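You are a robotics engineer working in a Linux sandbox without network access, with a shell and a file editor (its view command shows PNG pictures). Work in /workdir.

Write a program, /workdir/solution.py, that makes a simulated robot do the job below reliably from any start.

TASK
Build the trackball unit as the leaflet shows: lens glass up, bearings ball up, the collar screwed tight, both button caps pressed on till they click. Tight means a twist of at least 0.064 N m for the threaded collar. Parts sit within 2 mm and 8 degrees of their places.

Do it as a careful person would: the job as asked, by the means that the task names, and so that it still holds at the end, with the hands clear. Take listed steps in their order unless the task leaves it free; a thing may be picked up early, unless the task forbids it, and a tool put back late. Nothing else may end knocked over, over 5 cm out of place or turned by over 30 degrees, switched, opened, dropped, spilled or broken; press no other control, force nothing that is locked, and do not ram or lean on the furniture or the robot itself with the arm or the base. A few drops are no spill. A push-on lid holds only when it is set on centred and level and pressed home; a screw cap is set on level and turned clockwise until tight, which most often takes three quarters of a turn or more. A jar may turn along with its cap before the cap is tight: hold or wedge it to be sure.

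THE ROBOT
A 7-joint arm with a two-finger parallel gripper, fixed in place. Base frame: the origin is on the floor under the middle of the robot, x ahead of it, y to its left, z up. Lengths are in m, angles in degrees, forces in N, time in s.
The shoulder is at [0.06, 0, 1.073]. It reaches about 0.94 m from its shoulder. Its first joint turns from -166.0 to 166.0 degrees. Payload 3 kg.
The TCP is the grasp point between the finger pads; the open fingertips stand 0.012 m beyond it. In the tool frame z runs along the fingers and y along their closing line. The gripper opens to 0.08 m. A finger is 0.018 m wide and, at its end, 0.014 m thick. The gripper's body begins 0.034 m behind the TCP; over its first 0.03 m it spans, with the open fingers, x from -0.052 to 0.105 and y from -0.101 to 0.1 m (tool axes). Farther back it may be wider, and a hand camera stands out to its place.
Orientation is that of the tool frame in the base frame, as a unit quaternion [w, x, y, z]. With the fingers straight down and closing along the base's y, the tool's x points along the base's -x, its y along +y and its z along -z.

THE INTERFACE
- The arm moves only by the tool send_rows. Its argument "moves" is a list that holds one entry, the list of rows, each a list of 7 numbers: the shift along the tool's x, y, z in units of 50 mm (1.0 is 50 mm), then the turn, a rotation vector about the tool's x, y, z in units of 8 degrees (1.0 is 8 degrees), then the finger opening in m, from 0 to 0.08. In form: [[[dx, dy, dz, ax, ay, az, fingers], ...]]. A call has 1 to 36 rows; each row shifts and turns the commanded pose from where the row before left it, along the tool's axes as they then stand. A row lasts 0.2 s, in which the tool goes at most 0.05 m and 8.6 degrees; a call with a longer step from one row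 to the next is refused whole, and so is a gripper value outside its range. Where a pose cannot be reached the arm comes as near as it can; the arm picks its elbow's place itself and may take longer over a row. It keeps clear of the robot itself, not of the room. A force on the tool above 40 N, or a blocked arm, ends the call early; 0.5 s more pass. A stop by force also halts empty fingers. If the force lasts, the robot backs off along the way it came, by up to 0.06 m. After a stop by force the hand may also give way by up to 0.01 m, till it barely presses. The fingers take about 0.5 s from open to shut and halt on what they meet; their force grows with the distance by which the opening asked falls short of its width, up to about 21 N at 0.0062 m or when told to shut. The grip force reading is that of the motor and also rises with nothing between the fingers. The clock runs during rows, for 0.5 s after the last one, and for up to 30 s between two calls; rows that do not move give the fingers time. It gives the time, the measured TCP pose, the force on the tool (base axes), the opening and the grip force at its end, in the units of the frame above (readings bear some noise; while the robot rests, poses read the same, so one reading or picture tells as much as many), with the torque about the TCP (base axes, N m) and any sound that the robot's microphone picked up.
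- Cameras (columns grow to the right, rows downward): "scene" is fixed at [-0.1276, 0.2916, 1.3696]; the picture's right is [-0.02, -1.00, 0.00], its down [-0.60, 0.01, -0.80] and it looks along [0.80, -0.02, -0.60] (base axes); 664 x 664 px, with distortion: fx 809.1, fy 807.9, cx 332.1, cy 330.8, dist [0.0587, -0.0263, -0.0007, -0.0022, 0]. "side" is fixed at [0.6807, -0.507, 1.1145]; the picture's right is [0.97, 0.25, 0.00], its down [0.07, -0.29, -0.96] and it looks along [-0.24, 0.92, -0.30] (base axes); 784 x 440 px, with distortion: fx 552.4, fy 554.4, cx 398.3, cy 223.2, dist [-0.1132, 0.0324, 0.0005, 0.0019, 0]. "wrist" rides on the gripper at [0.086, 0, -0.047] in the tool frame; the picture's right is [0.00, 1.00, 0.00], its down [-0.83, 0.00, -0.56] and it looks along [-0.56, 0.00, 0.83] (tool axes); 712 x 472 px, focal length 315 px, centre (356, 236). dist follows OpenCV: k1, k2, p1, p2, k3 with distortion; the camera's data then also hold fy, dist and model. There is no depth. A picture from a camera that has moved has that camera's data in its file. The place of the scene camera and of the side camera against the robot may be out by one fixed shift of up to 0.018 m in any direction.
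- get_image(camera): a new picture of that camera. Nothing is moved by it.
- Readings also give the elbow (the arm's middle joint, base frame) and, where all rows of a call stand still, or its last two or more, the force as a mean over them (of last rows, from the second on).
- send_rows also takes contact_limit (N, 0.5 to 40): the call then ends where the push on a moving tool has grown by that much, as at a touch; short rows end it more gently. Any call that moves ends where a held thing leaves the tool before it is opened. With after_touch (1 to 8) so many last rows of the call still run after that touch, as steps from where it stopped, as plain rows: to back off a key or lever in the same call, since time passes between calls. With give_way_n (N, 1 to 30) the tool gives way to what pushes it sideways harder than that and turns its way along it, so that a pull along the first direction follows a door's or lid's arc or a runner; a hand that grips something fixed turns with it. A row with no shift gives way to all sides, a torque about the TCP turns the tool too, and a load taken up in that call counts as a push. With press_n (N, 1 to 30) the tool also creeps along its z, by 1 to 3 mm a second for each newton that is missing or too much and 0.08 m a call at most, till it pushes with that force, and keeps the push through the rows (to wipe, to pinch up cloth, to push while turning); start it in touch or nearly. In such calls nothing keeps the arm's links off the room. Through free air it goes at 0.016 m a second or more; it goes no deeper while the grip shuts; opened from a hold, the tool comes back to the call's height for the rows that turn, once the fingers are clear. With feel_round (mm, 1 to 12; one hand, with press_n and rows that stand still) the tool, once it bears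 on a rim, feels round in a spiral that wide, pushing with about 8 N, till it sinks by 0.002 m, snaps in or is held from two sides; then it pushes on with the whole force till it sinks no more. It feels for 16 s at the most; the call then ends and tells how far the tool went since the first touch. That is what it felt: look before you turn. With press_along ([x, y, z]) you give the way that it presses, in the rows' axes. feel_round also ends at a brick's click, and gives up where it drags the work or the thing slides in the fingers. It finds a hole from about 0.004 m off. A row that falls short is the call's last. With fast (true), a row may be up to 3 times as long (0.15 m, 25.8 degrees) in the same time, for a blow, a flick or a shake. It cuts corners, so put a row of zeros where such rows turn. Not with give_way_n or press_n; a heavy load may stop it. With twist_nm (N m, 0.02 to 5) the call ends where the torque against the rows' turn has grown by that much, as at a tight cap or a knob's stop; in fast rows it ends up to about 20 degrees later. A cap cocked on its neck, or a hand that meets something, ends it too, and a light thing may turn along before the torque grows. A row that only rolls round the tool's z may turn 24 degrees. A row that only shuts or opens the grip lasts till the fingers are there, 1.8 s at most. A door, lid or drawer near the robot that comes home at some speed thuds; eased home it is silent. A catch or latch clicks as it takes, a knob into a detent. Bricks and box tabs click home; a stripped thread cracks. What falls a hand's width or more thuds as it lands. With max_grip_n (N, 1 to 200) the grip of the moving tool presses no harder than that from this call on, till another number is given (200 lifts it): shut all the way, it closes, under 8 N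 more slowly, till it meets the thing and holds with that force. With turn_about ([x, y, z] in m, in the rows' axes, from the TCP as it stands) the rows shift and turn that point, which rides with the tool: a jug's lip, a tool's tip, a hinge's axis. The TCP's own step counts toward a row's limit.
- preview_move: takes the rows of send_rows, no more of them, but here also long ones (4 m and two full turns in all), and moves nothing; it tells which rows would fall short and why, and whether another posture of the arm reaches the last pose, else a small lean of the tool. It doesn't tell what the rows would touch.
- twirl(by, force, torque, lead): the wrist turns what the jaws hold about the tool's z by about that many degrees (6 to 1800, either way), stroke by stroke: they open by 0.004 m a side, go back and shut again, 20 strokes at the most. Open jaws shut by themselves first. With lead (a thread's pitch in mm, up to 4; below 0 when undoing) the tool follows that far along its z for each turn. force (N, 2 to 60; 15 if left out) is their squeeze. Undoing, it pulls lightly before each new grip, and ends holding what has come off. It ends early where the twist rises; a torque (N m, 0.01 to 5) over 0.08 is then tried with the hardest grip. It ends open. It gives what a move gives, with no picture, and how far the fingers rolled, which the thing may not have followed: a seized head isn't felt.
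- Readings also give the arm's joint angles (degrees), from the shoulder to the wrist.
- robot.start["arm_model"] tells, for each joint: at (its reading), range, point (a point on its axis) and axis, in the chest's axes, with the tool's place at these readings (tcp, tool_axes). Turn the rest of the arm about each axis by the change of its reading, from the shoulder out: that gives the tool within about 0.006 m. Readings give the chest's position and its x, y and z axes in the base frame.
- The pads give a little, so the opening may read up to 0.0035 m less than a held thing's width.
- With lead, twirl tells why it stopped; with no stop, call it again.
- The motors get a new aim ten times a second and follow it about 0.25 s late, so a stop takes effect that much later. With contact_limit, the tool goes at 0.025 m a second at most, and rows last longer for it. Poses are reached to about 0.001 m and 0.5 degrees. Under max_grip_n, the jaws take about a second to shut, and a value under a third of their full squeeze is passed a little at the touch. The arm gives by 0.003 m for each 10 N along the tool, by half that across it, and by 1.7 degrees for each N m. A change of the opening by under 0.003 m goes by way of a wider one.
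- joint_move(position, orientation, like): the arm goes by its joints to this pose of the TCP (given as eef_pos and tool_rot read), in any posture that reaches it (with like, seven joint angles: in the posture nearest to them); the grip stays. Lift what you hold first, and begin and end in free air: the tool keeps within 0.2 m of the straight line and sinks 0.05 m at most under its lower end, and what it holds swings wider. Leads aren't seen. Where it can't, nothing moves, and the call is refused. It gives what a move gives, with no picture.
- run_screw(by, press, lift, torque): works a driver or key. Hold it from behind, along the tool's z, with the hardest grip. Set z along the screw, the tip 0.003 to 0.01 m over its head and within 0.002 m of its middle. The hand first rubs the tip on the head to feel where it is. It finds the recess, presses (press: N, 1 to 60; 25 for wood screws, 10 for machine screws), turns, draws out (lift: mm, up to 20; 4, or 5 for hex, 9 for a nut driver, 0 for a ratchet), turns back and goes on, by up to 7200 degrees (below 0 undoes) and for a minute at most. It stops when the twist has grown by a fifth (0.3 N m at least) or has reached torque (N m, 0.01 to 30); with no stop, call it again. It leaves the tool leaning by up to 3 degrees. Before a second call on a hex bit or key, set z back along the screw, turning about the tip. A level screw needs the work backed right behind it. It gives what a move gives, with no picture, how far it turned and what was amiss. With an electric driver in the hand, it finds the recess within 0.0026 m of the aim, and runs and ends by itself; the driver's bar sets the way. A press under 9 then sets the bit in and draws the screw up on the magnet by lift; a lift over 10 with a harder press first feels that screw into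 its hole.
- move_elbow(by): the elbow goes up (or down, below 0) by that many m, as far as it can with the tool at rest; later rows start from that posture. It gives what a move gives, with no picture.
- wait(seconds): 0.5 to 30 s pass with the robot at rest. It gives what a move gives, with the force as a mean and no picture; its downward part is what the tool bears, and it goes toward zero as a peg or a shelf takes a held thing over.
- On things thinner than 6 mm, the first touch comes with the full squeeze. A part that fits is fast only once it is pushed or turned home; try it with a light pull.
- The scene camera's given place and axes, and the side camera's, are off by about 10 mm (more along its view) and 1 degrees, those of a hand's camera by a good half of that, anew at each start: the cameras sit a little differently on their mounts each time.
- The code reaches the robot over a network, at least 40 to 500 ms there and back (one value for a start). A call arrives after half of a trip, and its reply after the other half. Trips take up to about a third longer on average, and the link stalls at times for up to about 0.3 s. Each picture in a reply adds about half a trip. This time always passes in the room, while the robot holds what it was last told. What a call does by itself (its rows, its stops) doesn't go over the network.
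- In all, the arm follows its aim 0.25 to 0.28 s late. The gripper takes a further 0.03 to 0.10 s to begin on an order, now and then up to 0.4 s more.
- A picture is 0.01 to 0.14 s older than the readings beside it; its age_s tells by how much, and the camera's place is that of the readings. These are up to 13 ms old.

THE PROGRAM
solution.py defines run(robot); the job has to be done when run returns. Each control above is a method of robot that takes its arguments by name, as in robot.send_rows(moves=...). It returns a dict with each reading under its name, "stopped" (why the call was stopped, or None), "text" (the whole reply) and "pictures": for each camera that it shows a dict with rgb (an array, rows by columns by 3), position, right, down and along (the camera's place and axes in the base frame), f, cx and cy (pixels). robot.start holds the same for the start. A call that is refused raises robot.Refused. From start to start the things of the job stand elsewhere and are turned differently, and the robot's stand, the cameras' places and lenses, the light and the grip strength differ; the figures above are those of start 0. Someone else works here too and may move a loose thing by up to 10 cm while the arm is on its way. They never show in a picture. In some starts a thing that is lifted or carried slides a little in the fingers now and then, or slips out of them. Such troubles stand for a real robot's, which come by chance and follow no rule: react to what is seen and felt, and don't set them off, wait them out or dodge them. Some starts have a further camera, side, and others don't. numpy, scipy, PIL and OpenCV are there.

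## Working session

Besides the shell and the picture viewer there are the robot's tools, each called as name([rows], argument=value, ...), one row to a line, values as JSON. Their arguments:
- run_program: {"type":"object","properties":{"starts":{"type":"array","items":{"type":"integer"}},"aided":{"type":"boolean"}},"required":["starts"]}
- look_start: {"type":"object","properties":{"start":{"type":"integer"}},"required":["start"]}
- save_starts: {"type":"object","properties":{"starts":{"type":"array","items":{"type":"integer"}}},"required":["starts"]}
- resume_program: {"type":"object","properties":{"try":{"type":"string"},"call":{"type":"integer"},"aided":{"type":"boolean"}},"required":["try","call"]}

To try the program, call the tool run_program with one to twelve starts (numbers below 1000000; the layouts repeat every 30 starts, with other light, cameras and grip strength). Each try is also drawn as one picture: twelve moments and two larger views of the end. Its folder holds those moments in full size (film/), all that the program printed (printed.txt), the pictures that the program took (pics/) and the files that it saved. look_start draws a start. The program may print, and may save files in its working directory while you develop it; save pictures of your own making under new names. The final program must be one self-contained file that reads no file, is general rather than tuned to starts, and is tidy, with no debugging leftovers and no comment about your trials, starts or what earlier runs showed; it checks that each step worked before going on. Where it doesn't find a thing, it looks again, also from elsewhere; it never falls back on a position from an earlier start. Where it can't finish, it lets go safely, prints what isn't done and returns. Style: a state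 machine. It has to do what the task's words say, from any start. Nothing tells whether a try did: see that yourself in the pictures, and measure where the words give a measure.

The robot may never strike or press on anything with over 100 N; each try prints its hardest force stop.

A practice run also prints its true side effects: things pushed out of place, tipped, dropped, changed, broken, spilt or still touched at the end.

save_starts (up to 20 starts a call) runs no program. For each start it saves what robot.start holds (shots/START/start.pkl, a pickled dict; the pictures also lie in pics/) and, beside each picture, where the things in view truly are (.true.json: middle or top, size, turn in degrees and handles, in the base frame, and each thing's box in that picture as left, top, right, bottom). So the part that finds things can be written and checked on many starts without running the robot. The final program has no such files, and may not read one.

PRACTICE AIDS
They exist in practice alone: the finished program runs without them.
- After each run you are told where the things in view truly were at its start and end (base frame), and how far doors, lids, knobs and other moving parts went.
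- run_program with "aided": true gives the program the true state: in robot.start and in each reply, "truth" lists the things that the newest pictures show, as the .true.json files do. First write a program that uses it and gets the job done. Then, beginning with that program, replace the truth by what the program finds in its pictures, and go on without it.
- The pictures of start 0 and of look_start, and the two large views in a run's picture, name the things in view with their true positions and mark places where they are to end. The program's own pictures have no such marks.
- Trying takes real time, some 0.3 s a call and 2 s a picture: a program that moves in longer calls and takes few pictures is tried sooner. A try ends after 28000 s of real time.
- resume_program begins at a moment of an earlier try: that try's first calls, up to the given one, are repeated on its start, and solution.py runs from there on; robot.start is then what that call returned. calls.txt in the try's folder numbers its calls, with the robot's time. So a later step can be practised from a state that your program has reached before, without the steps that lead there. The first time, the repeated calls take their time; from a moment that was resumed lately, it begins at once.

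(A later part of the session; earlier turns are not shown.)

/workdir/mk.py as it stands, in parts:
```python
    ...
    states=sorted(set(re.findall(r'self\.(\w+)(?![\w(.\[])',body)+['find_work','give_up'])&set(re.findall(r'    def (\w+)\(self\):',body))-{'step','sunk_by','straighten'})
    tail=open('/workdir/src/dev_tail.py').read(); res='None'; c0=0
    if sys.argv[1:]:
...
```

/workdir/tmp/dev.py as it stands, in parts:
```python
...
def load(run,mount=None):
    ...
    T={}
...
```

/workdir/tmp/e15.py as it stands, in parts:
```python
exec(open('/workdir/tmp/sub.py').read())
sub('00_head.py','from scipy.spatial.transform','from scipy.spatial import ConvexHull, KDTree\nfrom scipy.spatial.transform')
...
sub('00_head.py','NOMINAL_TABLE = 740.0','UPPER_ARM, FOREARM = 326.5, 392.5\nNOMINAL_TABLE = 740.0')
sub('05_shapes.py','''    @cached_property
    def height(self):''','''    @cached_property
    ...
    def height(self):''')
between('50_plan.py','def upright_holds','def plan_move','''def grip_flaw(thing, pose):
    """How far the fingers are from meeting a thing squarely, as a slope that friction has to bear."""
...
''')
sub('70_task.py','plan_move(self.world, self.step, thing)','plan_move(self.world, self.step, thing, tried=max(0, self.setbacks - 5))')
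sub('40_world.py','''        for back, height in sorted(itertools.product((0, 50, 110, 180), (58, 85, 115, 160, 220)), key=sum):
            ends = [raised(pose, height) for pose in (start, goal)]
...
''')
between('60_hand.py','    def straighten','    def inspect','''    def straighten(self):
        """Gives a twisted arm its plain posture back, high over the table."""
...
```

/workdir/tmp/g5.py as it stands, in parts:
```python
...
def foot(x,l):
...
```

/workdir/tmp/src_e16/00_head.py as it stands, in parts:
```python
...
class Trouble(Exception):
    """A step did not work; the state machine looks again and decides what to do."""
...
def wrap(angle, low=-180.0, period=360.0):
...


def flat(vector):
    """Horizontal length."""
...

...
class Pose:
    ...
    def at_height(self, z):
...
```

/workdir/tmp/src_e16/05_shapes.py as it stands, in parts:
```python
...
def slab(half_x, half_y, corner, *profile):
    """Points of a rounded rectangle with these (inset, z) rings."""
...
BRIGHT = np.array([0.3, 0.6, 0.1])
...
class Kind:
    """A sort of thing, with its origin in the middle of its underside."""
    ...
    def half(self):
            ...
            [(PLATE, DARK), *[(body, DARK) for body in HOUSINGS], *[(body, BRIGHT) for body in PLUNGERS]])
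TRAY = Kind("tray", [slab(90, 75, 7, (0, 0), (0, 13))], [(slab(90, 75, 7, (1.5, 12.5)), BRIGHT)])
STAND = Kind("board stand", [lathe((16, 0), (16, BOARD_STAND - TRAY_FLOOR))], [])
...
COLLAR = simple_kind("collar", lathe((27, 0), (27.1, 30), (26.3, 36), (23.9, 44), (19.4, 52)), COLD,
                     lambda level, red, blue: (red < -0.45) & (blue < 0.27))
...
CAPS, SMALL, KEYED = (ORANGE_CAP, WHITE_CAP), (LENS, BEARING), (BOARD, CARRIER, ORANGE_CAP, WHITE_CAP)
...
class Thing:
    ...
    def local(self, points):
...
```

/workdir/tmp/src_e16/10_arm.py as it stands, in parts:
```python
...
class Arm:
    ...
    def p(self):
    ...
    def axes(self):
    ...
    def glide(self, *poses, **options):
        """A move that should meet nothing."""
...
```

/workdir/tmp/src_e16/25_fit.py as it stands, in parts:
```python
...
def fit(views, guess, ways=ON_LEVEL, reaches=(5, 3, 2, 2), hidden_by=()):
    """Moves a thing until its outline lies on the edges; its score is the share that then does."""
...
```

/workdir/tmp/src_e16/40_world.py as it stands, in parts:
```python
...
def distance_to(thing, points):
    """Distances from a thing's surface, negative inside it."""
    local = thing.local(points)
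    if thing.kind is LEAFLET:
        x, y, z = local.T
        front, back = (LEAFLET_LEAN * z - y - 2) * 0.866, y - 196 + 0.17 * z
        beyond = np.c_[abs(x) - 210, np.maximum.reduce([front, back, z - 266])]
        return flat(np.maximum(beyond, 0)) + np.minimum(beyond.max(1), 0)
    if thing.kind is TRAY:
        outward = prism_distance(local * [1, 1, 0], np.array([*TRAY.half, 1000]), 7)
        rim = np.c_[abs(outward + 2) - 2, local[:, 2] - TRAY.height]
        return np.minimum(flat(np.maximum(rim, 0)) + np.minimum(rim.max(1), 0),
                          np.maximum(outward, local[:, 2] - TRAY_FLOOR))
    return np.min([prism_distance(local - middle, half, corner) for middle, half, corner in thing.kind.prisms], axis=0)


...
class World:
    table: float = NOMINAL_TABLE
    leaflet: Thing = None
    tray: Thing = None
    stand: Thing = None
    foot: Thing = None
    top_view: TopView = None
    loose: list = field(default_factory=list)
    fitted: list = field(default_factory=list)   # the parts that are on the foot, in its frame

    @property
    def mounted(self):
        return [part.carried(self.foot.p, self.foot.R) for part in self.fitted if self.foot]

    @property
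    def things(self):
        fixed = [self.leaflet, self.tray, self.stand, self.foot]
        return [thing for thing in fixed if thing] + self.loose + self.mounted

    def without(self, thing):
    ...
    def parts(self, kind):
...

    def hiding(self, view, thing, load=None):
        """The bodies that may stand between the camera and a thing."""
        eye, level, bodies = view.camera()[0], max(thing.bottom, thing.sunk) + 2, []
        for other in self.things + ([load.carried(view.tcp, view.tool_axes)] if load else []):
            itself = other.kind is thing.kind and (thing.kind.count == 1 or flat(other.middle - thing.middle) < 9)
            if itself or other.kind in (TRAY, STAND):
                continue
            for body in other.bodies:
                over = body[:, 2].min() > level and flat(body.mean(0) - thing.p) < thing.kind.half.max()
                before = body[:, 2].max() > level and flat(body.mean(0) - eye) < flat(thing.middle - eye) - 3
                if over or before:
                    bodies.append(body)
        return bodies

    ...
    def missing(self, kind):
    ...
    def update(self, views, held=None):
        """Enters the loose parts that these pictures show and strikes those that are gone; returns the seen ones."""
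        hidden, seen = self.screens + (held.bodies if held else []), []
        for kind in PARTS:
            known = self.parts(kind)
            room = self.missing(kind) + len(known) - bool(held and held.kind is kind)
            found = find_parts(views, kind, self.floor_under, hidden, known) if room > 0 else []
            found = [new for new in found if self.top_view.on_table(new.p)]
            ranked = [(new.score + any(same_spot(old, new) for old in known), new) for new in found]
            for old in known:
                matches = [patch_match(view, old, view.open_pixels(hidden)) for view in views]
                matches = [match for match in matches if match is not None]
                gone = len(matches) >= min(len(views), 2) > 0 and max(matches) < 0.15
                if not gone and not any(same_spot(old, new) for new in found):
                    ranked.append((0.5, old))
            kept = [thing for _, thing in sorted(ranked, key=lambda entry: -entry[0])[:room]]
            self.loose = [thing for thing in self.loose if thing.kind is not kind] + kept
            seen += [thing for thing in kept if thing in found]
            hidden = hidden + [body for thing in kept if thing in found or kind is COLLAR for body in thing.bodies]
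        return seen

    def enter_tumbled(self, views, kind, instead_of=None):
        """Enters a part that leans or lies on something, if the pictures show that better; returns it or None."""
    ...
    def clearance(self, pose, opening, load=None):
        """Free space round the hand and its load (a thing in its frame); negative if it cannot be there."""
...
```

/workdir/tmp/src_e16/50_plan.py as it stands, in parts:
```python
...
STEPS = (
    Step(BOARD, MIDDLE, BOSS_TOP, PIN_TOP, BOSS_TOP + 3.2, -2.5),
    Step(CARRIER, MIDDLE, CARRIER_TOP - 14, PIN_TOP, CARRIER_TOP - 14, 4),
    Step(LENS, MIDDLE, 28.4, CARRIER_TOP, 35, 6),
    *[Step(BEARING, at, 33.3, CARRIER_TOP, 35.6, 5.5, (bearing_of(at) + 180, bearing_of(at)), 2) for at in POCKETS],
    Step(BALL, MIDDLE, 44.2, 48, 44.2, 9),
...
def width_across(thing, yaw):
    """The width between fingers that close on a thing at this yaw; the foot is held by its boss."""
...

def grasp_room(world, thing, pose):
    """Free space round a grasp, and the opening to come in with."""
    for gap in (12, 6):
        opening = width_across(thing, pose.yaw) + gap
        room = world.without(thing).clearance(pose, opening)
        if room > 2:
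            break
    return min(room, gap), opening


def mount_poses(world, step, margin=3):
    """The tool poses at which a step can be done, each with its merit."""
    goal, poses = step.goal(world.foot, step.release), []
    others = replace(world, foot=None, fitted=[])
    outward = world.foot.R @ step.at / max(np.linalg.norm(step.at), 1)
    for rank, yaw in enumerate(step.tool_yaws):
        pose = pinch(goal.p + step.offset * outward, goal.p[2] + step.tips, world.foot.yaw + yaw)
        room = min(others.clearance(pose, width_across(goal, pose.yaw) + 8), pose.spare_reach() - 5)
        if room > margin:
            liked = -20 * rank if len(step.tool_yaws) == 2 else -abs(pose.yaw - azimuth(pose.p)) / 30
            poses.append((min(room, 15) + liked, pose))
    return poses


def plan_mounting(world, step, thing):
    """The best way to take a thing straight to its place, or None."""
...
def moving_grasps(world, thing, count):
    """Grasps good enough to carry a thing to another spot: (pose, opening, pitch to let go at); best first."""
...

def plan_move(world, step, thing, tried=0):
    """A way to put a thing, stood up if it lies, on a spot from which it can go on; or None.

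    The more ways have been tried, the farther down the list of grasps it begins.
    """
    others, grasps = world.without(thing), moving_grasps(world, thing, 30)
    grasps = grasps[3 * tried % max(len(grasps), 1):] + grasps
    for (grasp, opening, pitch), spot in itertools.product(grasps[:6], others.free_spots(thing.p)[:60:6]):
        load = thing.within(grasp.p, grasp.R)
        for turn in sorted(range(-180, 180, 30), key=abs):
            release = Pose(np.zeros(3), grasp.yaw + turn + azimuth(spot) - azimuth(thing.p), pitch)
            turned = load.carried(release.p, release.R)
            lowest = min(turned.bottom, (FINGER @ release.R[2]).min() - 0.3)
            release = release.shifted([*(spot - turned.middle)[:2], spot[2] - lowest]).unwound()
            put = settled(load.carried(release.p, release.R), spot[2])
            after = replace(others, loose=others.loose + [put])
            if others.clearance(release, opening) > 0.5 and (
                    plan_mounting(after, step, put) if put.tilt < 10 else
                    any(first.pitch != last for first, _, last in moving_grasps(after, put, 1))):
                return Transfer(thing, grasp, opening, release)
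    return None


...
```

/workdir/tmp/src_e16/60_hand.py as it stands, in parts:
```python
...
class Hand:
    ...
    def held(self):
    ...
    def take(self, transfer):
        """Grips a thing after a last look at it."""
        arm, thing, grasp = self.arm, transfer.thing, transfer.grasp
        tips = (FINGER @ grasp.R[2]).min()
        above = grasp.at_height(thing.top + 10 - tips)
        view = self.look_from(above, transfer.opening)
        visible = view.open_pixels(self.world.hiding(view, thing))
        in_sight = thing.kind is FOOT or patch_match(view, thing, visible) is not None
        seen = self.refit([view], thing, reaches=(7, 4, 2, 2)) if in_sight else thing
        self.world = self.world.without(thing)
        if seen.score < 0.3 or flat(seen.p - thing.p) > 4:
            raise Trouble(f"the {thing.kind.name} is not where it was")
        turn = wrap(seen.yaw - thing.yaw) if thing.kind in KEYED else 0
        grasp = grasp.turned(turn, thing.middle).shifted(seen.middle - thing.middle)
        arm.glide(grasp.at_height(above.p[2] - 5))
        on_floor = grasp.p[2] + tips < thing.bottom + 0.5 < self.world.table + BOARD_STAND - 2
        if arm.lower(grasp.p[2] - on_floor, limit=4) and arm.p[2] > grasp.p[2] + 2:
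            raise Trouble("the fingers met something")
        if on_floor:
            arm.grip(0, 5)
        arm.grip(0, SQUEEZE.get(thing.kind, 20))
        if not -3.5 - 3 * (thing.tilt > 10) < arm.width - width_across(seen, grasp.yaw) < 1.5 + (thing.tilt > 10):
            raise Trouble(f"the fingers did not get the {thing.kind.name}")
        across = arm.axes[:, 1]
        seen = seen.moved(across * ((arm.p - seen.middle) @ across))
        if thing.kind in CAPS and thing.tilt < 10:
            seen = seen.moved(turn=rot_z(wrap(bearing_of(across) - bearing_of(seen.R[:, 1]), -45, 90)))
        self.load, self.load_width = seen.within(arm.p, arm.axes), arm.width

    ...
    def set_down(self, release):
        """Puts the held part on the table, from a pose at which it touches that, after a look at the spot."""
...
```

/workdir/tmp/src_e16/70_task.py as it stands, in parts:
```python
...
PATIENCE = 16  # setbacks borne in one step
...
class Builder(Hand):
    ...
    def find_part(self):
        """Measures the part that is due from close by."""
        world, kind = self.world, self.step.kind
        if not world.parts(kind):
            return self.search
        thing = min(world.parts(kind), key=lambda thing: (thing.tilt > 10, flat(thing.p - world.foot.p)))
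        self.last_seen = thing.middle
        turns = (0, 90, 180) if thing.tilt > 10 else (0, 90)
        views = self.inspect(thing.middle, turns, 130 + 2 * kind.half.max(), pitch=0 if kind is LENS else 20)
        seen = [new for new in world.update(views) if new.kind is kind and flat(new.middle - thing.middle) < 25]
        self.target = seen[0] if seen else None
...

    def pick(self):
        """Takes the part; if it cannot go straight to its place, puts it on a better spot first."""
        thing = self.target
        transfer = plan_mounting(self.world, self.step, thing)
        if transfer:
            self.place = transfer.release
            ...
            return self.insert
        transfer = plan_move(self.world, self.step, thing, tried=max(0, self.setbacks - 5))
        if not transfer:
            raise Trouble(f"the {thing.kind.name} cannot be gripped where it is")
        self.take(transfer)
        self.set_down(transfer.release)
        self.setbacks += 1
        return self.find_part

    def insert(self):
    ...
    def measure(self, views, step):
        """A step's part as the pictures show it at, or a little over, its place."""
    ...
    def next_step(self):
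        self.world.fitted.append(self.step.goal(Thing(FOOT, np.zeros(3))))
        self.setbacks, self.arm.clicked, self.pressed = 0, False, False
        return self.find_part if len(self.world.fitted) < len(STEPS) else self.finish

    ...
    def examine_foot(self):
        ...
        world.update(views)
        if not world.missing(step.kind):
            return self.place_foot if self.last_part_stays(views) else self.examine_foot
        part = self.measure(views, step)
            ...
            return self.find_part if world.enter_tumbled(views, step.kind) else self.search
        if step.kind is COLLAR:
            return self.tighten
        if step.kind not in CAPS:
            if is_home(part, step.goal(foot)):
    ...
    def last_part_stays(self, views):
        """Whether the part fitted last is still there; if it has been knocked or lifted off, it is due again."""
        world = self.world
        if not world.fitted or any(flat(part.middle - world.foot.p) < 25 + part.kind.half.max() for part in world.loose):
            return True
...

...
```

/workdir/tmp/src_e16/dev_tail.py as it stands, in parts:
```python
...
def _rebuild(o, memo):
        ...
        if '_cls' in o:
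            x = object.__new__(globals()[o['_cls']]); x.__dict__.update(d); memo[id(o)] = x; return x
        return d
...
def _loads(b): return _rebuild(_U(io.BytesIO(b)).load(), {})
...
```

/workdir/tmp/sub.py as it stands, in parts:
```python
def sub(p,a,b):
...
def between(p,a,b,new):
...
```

```bash
cd /workdir; cat > tmp/t35.py <<'E'
# when untouched things were moved by someone else
exec(open('/workdir/tmp/dev.py').read())
import re
NM={'board':'board','carrier':'carrier','lens':'lens','bearing':'ball bearing','ball':'red ball','collar':'collar','orange cap':'cap','white cap':'cap'}
for d in sorted(sum([glob.glob(f'/workdir/runs/{a}*') for a in sys.argv[1:]],[])):
    if not os.path.exists(d+'/log.pkl'): continue
    L=pickle.load(open(d+'/log.pkl','rb'))['pics']; seen={}; touched=set(); out=[]
    for l in L:
        st,k=l['tag'].split(':'); k=k.rstrip('0123456789')
        if st in('insert','recover','put_aside') or st=='pick' and l['opening']<75 and _loads(l['known'])[1]: touched.add(NM.get(k))
        for t in l['truth'] or []:
            n=t['name']; p=np.array(t['centre'])*1000
            if any(x and x in n for x in touched): continue
            S=seen.setdefault(n,[]); cnt=3 if 'unit' in n else 2 if 'cap' in n else 1
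            if not any(np.linalg.norm(p-q)<15 for q in S):
                if len(S)>=cnt: out.append(f"{n}@{l['call']} {l['tag']} {min(np.linalg.norm(p-q) for q in S):.0f}")
                S.append(p)
    print(d[14:],out[:4])
E
python3 tmp/t35.py 020 021 023 028 029 030
```

```text
020_start62 ['bearing carrier@67 examine_foot:carrier1 28']
020_start65 ['button cap@289 pick:orange cap8 56']
020_start71 []
021_start61 ['weighted foot@37 examine_foot:board0 40', 'bearing carrier@92 pick:carrier1 55']
021_start63 []
021_start64 []
021_start66 ['threaded collar@27 find_part:board0 92']
021_start67 []
021_start68 []
021_start69 []
021_start70 ['lens barrel@82 pick:lens2 59']
021_start72 ['weighted foot@37 examine_foot:board0 16', 'threaded collar@96 find_part:carrier1 61']
021_start73 []
021_start74 ['weighted foot@37 examine_foot:board0 59']
021_start75 []
023_start76 []
023_start77 []
023_start78 []
023_start79 []
023_start80 []
023_start81 []
023_start82 []
023_start83 []
023_start84 []
023_start85 []
023_start86 []
023_start87 []
028_start88 []
028_start89 ['threaded collar@279 examine_foot:collar7 206', 'button cap@279 examine_foot:collar7 83', 'button cap@396 examine_foot:orange cap8 99']
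029_start88 ['blue sensor board@59 examine_foot:board0 113', 'bearing carrier@105 examine_foot:carrier1 155', 'red ball@268 examine_foot:ball6 126', 'threaded collar@309 examine_foot:collar7 28']
029_start90 ['blue sensor board@42 examine_foot:board0 40', 'ball bearing unit@64 put_aside:board0 52']
029_start91 ['weighted foot@37 examine_foot:board0 40', 'blue sensor board@74 examine_foot:board0 189']
029_start92 ['weighted foot@19 calibrate:board0 70']
029_start93 ['ball bearing unit@123 examine_foot:bearing3 124', 'red ball@237 examine_foot:ball6 455', 'button cap@237 examine_foot:ball6 42', 'button cap@376 examine_foot:orange cap8 185']
029_start94 ['weighted foot@19 calibrate:board0 91', 'blue sensor board@87 examine_foot:board0 29']
029_start95 ['blue sensor board@43 examine_foot:board0 213']
029_start96 ['blue sensor board@42 examine_foot:board0 393', 'bearing carrier@62 examine_foot:carrier1 261', 'threaded collar@318 examine_foot:collar7 63']
029_start97 ['lens barrel@81 pick:lens2 71']
029_start98 ['weighted foot@63 examine_foot:board0 16', 'ball bearing unit@181 examine_foot:bearing3 78']
029_start99 ['bearing carrier@67 examine_foot:carrier1 74', 'red ball@266 examine_foot:ball6 73']
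030_start66 []
030_start69 ['blue sensor board@42 examine_foot:board0 71']
```

```bash
cd /workdir; cat > tmp/e17.py <<'E'
exec(open('/workdir/tmp/sub.py').read())
sub('05_shapes.py','TRAY = Kind("tray", [slab(90, 75, 7, (0, 0), (0, 13))], [(slab(90, 75, 7, (1.5, 12.5)), BRIGHT)])',
 'TRAY = Kind("tray", [slab(90, 75, 7, (0, 0), (0, 9.5))], [(slab(90, 75, 7, (0.4, 8.4)), BRIGHT)])')
sub('40_world.py','rim = np.c_[abs(outward + 2) - 2, local[:, 2] - TRAY.height]','rim = np.c_[abs(outward + 1.6) - 1.6, local[:, 2] - TRAY.height]')
sub('40_world.py','''    fitted: list = field(default_factory=list)   # the parts that are on the foot, in its frame
''','''    fitted: list = field(default_factory=list)   # the parts that are on the foot, in its frame
    failed_grasps: list = field(default_factory=list)
''')
sub('40_world.py','''        hidden, seen = self.screens + (held.bodies if held else []), []
''','''        hidden, seen = self.screens + (held.bodies if held else []), []
        tray = fit(views, self.tray, reaches=(8, 5, 3, 2), hidden_by=hidden)
        if tray.score > max(0.6, fit(views, self.tray, reaches=(), hidden_by=hidden).score + 0.3):
            self.tray = tray
''')
between('50_plan.py','def grasp_room','def mount_poses','''def grasp_room(world, thing, pose):
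    """Free space round a grasp as the fingers come in and shut, and the opening to come in with."""
    others, width = world.without(thing), width_across(thing, pose.yaw)
    if any(np.linalg.norm(pose.p - failed.p) < 4 and abs(wrap(pose.yaw - failed.yaw, -90, 180)) < 12
           and abs(pose.pitch - failed.pitch) < 5 for failed in world.failed_grasps):
        return 0, 0
    for gap in (12, 6):
        room = others.clearance(pose, width + gap)
        if room > 2:
            break
    return min(room, gap, others.clearance(pose, width + 1) + 0.5) if room > 0 else room, width + gap


''')
between('50_plan.py','def plan_move','    for (grasp, opening, pitch), spot','''def plan_move(world, thing):
    """A way to put a thing, stood up if it lies, on a spot from which it can go on; or None."""
    others, grasps = world.without(thing), moving_grasps(world, thing, 30)
    step = next(step for step in STEPS[len(world.fitted):] if step.kind is thing.kind)
''')
sub('60_hand.py','''        arm.glide(grasp.at_height(above.p[2] - 5))
''','''        self.world.failed_grasps.append(grasp)   # until it is known to hold
        arm.glide(grasp.at_height(above.p[2] - 5))
''')
sub('60_hand.py','''        across = arm.axes[:, 1]
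''','''        self.world.failed_grasps.pop()
        across = arm.axes[:, 1]
''')
sub('70_task.py','''        """Takes the part; if it cannot go straight to its place, puts it on a better spot first."""
        thing = self.target
        transfer = plan_mounting(self.world, self.step, thing)
''','''        """Takes the part; if it cannot go straight to its place, puts it or a part in its way on a better spot."""
        world, thing = self.world, self.target
        transfer = plan_mounting(world, self.step, thing)
''')
sub('70_task.py','''        transfer = plan_move(self.world, self.step, thing, tried=max(0, self.setbacks - 5))
        if not transfer:
''','''        beside = [part for part in world.without(thing).loose
                  if flat(part.middle - thing.middle) < thing.kind.half.max() + part.kind.half.max() + 22]
        movable = [*beside, thing] if len(world.failed_grasps) > 1 else [thing, *beside]
        transfer = next(filter(None, (plan_move(world, part) for part in movable)), None)
        if not transfer:
            world.failed_grasps.clear()
''')
sub('70_task.py','''        self.setbacks, self.arm.clicked, self.pressed = 0, False, False
''','''        self.world.failed_grasps.clear()
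        self.setbacks, self.arm.clicked, self.pressed = 0, False, False
''')
sub('70_task.py','''        if not world.parts(kind):
            raise Trouble(f"the {kind.name} is not to be found")
''','''        if not world.parts(kind):
            self.setbacks += PATIENCE // 3
            raise Trouble(f"the {kind.name} is not to be found")
''')
E
python3 tmp/e17.py; cat tmp/t31.py
```

```text
# t31.py run:call ... : plans a move at a pick snapshot
exec(open('/workdir/tmp/dev.py').read())
for a in sys.argv[1:]:
    run,c=a.split(':'); c=int(c); L=pickle.load(open(glob.glob(f'/workdir/runs/{run}*/log.pkl')[0],'rb'))
    c=max(k for k in L['snaps'] if k<=c); st=_loads(L['snaps'][c]); t=st['target']; w=st['world']; w.top_view=_loads(L['top']); t0=time.time()
    G=moving_grasps(w,t,30); t1=time.time(); T=plan_move(w,STEPS[len(w.fitted)],t)
    def d(g): return f"(turn {wrap(g.yaw-bearing_of(t.R[:,2])):.0f} pitch {g.pitch} tips {(FINGER@g.R[2]).min()+g.p[2]-t.middle[2]:.1f} flaw {grip_flaw(t,g):.2f} room {grasp_room(w,t,g)[0]:.1f})"
    print(a,t.kind.name,f'tilt {t.tilt:.0f}',len(G),f'{t1-t0:.1f}s {time.time()-t1:.1f}s',T and (d(T.grasp),round(T.release.pitch),round(T.release.yaw-azimuth(T.release.p))))
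```

```bash
cd /workdir; grep "collar7\|ball6" runs/029_start96/dev.log | grep -v "   down\|stroke\|refit" | cut -c1-150 | head -60; python3 tmp/tr.py 029_start96 ball 280 400 | grep -v unit | head -20
```

```text
281 find_part:ball6 >> t=590.3 real=580 cpu=68
285 find_part:ball6 target [(np.float64(0.7815017796586108), np.float64(0.0))]
285 pick:ball6 >> t=599.5 real=588 cpu=69
292 pick:ball6  take [-0.16, -0.04, 20.84] [0.08, 0.14] -151.32 s 0.83 w 32.50
292 insert:ball6 >> t=613.2 real=595 cpu=70
295 insert:ball6  load 0.74 False [1.02, 0.01, -0.3] 179.85
295 insert:ball6  check_load [0.86, -0.04, 20.54] [0.05, 0.14] -151.36 s 0.74 w 32.50
300 insert:ball6 peck True [0.16, 0.17, 3.37] [0.3, -0.07, -1.22]
300 release:ball6 >> t=634.8 real=611 cpu=70
303 release:ball6 foot [-0.12, 0.27, 0.0] 0.03 0.91
303 release:ball6 seen [-0.15, -0.07, -0.45] 0.17 -0.30 0.74
303 next_step:ball6 >> t=637.8 real=614 cpu=70
303 find_part:collar7 >> t=637.8 real=614 cpu=70
307 find_part:collar7 target [(np.float64(0.6185618871710636), np.float64(0.0))]
307 pick:collar7 >> t=645.6 real=620 cpu=71
313 pick:collar7  take [-0.61, -0.09, 34.67] [0.3, 0.2] -151.78 s 0.69 w 53.80
313 insert:collar7 >> t=658.3 real=628 cpu=72
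314 insert:collar7 TROUBLE DROP at row 15
314 recover:collar7 >> t=662.3 real=632 cpu=72
316 examine_foot:collar7 >> t=667.7 real=634 cpu=72
322 examine_foot:collar7 foot [0.13, -0.45, 0.0] -0.00 0.85
322 examine_foot:collar7 seen [-0.17, -0.67, 5.08] 1.07 -0.00 0.16
322 search:collar7 >> t=679.0 real=645 cpu=75
327 find_part:collar7 >> t=693.3 real=653 cpu=76
333 find_part:collar7 target [(np.float64(0.8626953129994346), np.float64(90.0))]
333 pick:collar7 >> t=706.3 real=665 cpu=78
339 pick:collar7  take [15.38, 0.01, 24.59] [-40.43, -0.02] 171.16 s 0.85 w 53.20
341 pick:collar7  load 0.87 False [-0.18, -0.01, 0.11] 135.79
341 pick:collar7  check_load [15.21, -0.0, 24.7] [-39.96, 0.0] 171.23 s 0.87 w 53.20
345 find_part:collar7 >> t=731.8 real=681 cpu=79
351 find_part:collar7 target [(np.float64(0.6202995132662725), np.float64(0.0))]
351 pick:collar7 >> t=746.1 real=693 cpu=81
357 pick:collar7  take [-0.21, 0.1, 35.17] [0.06, -0.22] -149.69 s 0.68 w 53.80
357 insert:collar7 >> t=760.2 real=699 cpu=81
360 insert:collar7  load 0.54 False [-0.05, 0.02, 0.04] 179.68
360 insert:collar7  check_load [-0.26, 0.12, 35.21] [0.23, -0.22] -149.68 s 0.54 w 53.80
367 insert:collar7 peck True [0.05, 0.11, 19.14] [-0.23, 0.56, -0.0]
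367 tighten:collar7 >> t=778.4 real=714 cpu=82
406 tighten:collar7 twists [0.07, 0.06, 0.09, 0.06, 0.1, 0.08, 0.08, 0.08, 0.21]
406 release:collar7 >> t=852.2 real=783 cpu=82
409 release:collar7 foot [-0.07, 0.09, 0.0] -1.29 0.84
409 release:collar7 seen [0.06, -0.25, 0.03] 0.65 0.19 0.66
409 next_step:collar7 >> t=856.5 real=787 cpu=82
281 release:bearing5 [([555, 394, 782], 0, 24.0), ([536, 382, 782], 0, 129.0), ([556, 371, 782], 0, 130.0), ([245, 662, 761], 7, -69.0)] | thinks [([245, 662, 761], 0), ([537, 382, 781], 0), ([557, 372, 781], 0)] 
283 find_part:ball6 [([555, 394, 782], 0, 24.0), ([536, 382, 782], 0, 129.0), ([556, 371, 782], 0, 130.0), ([245, 662, 761], 7, -69.0)] | thinks [([245, 662, 761], 0), ([537, 382, 781], 0), ([557, 372, 781], 0), ([556, 394, 781], 0)] 
295 insert:ball6 [([555, 394, 782], 0, 24.0), ([536, 382, 782], 0, 129.0), ([556, 371, 782], 0, 130.0), ([550, 384, 812], 7, -67.0)] | thinks [([537, 382, 781], 0), ([557, 372, 781], 0), ([556, 394, 781], 0)] held
303 release:ball6 [([555, 394, 782], 1, 24.0), ([536, 382, 782], 3, 128.0), ([556, 371, 782], 0, 130.0), ([549, 382, 802], 7, -67.0)] | thinks [([537, 382, 781], 0), ([557, 372, 781], 0), ([556, 394, 781], 0)] 
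305 find_part:collar7 [([555, 394, 782], 1, 24.0), ([536, 382, 782], 3, 128.0), ([556, 371, 782], 0, 130.0), ([549, 382, 802], 7, -67.0)] | thinks [([537, 383, 781], 0), ([556, 372, 781], 0), ([556, 395, 781], 0), ([550, 383, 801], 0)] 
318 examine_foot:collar7 [([556, 394, 782], 0, 24.0), ([536, 382, 782], 0, 126.0), ([556, 371, 782], 0, 128.0), ([280, -208, 17], 113, 49.0)] | thinks [([537, 383, 781], 0), ([556, 372, 781], 0), ([556, 395, 781], 0), ([550, 383, 801], 0)] 
324 search:collar7 [([556, 394, 782], 0, 24.0), ([536, 382, 782], 0, 126.0), ([556, 371, 782], 0, 128.0), ([280, -208, 17], 113, 49.0)] | thinks [([537, 382, 781], 0), ([557, 372, 781], 0), ([556, 394, 781], 0), ([550, 383, 801], 0)] 
```

```bash
cd /workdir; cat > tmp/e18.py <<'E'
exec(open('/workdir/tmp/sub.py').read())
between('70_task.py','''        if not world.missing(step.kind):
            return self.place_foot if''','''        if step.kind is COLLAR:
            return self.tighten
        if step.kind not in CAPS''','''        part = self.measure(views, step) if world.missing(step.kind) else None
        if not part or part.score < 0.45:
            if part and not world.enter_tumbled(views, step.kind):
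                return self.search
            return self.place_foot if self.last_part_stays(views) else self.examine_foot
''')
sub('70_task.py','''        self.set_down(transfer.release)
        self.setbacks += 1
        return self.find_part
''','''        self.set_down(transfer.release)
        self.setbacks += 1
        return self.examine_foot if world.on_foot(transfer.thing) else self.find_part
''')
sub('70_task.py','''        if not world.fitted or any(flat(part.middle - world.foot.p) < 25 + part.kind.half.max() for part in world.loose):''','''        if not world.fitted or any(map(world.on_foot, world.loose)):''')
sub('40_world.py','''    def hiding(self''','''    def on_foot(self, thing):
        return flat(thing.middle - self.foot.p) < 25 + thing.kind.half.max()

    def hiding(self''')
sub('dev_tail.py',"x.__dict__.update(d); memo","x.__dict__.update({'failed_grasps': [], **d} if o['_cls'] == 'World' else d); memo")
E
python3 tmp/e18.py; sed -i 's/plan_move(w,STEPS\[len(w.fitted)\],t)/plan_move(w,t)/' tmp/t31.py; python3 tmp/t31.py 030_start66:197;  FAULTS=4 python3 mk.py
```

```text
030_start66:197 bearing tilt 0 30 4.8s 5.2s ('(turn -2 pitch 10 tips 1.5 flaw 0.00 room 7.8)', 10, -71)
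106637
```

run_program(starts=[66,91], aided=true)

```text
start 66: the program ran to its end; ended at 1456 s after 656 calls; force stops 0; side effects: none; picture: runs/031_start66/film.png
truly, at the start (base frame, m): weighted foot middle [0.55, 0.383, 0.757], turned 92.0 degrees; blue sensor board middle [0.317, 0.699, 0.755], turned -25.0 degrees; bearing carrier middle [0.3, 0.455, 0.747], turned 135.0 degrees; lens barrel middle [0.398, 0.738, 0.747], turned -162.0 degrees; ball bearing unit middle [0.279, 0.582, 0.748], turned 40.0 degrees; ball bearing unit middle [0.512, 0.619, 0.748], turned 158.0 degrees; ball bearing unit middle [0.296, 0.785, 0.748], turned 148.0 degrees; red ball middle [0.246, 0.663, 0.761], turned -69.0 degrees; threaded collar middle [0.421, 0.442, 0.766], turned 5.0 degrees; button cap middle [0.709, 0.299, 0.746], turned -44.0 degrees; button cap middle [0.628, 0.187, 0.746], turned -140.0 degrees; small parts tray middle [0.325, 0.651, 0.746], turned -45.0 degrees; leaflet middle [0.639, 0.681, 0.873], turned -45.0 degrees
truly, at the end (base frame, m): weighted foot middle [0.549, 0.383, 0.757], turned 92.0 degrees; blue sensor board middle [0.55, 0.383, 0.766], turned 92.0 degrees; bearing carrier middle [0.549, 0.383, 0.772], turned 92.0 degrees; lens barrel middle [0.55, 0.383, 0.775], turned 167.0 degrees; ball bearing unit middle [0.556, 0.395, 0.782], turned -146.0 degrees; ball bearing unit middle [0.536, 0.382, 0.782], turned 127.0 degrees; ball bearing unit middle [0.557, 0.371, 0.782], turned 129.0 degrees; red ball middle [0.55, 0.383, 0.801], turned -67.0 degrees; threaded collar middle [0.549, 0.383, 0.782], turned 7.0 degrees; button cap middle [0.551, 0.336, 0.763], turned 92.0 degrees; button cap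 middle [0.548, 0.43, 0.763], turned -88.0 degrees; leaflet middle [0.639, 0.681, 0.873], turned -45.0 degrees; small parts tray middle [0.325, 0.651, 0.746], turned -45.0 degrees
insert: DROP at row 31
pick: stopped in row 16: the held thing left the tool; the commanded pose is now the measured one
pick: stopped in row 9: the held thing left the tool; the commanded pose is now the measured one
insert: stopped in row 12: the held thing left the tool; the commanded pose is now the measured one
insert: DROP at row 17
insert: DROP at row 15
insert: DROP at row 19
The trackball unit is built.

start 91: the program ran to its end; ended at 1267 s after 605 calls; force stops 0; side effects: none; picture: runs/031_start91/film.png
truly, at the start (base frame, m): weighted foot middle [0.627, 0.56, 0.757], turned 61.0 degrees; blue sensor board middle [0.403, 0.687, 0.755], turned -2.0 degrees; bearing carrier middle [0.575, 0.409, 0.747], turned -53.0 degrees; lens barrel middle [0.476, 0.734, 0.746], turned -33.0 degrees; ball bearing unit middle [0.518, 0.501, 0.748], turned 59.0 degrees; ball bearing unit middle [0.554, 0.461, 0.748], turned 5.0 degrees; ball bearing unit middle [0.447, 0.627, 0.752], turned -34.0 degrees; red ball middle [0.67, 0.337, 0.757], turned 104.0 degrees; threaded collar middle [0.782, 0.444, 0.766], turned -171.0 degrees; button cap middle [0.741, 0.299, 0.746], turned 70.0 degrees; button cap middle [0.656, 0.42, 0.746], turned 165.0 degrees; small parts tray middle [0.429, 0.646, 0.746], turned -22.0 degrees
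truly, at the end (base frame, m): weighted foot middle [0.584, 0.527, 0.757], turned 75.0 degrees; blue sensor board middle [0.584, 0.528, 0.766], turned 75.0 degrees; bearing carrier middle [0.584, 0.528, 0.772], turned 75.0 degrees; lens barrel middle [0.583, 0.528, 0.775], turned -24.0 degrees; ball bearing unit middle [0.57, 0.531, 0.782], turned 53.0 degrees; ball bearing unit middle [0.593, 0.537, 0.782], turned -177.0 degrees; ball bearing unit middle [0.587, 0.515, 0.782], turned -39.0 degrees; red ball middle [0.583, 0.528, 0.801], turned 98.0 degrees; threaded collar middle [0.584, 0.527, 0.782], turned 138.0 degrees; button cap middle [0.571, 0.482, 0.764], turned 75.0 degrees; button cap middle [0.596, 0.573, 0.763], turned -106.0 degrees; leaflet middle [0.78, 0.681, 0.873], turned -45.0 degrees; small parts tray middle [0.429, 0.646, 0.746], turned -22.0 degrees
insert: DROP at row 18
insert: DROP at row 12
insert: DROP at row 13
insert: DROP at row 22
The trackball unit is built.
```

```bash
cd /workdir; python3 tmp/drops.py 031
```

```text
031_start66 656 DONE
    board0 0+138 Wfpi[D]Rxfp[slip]RxsxffpfpirOK  @38 [-14, -21, 25] tilt 18 @60 [65, 53, 10] tilt 22 
    bearing4 237+81 fp[slip]RxsxfpfpirOK  @253 [352, 391, 5] tilt 90 
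    bearing5 318+113 fpfpi[slip]RxsxfpfpfpirOK  @350 [341, 365, 5] tilt 90 
    collar7 454+58 fpi[D]RxtrOK  @465 [0, 0, 47] tilt 0 
    orange cap8 512+70 fpi[D]RxfpfpirxOK  @524 [-82, -36, 6] tilt 0 
    white cap9 582+73 fpi[D]RxsxfpfpirOK  @594 [-92, -13, 10] tilt 90 
031_start91 605 DONE
    board0 0+104 Wxxfpi[D]RxfpirOK  @70 [13, 65, 2] tilt 0 
    carrier1 104+48 fpi[D]RxfpirOK  @116 [-89, -24, 7] tilt 0 
    lens2 152+86 fpffpfpfpirOK  
    bearing5 286+111 fpfpfpi[D]RxfpfpirOK  @339 [-22, 27, 21] tilt 90 
    ball6 397+55 fpi[D]RaxfpirOK  @410 [-82, 104, 65] tilt 25 
    collar7 452+82 fpfpitrOK  
    orange cap8 534+28 fpirxOK  
    white cap9 562+42 fpirxhxOK  
```

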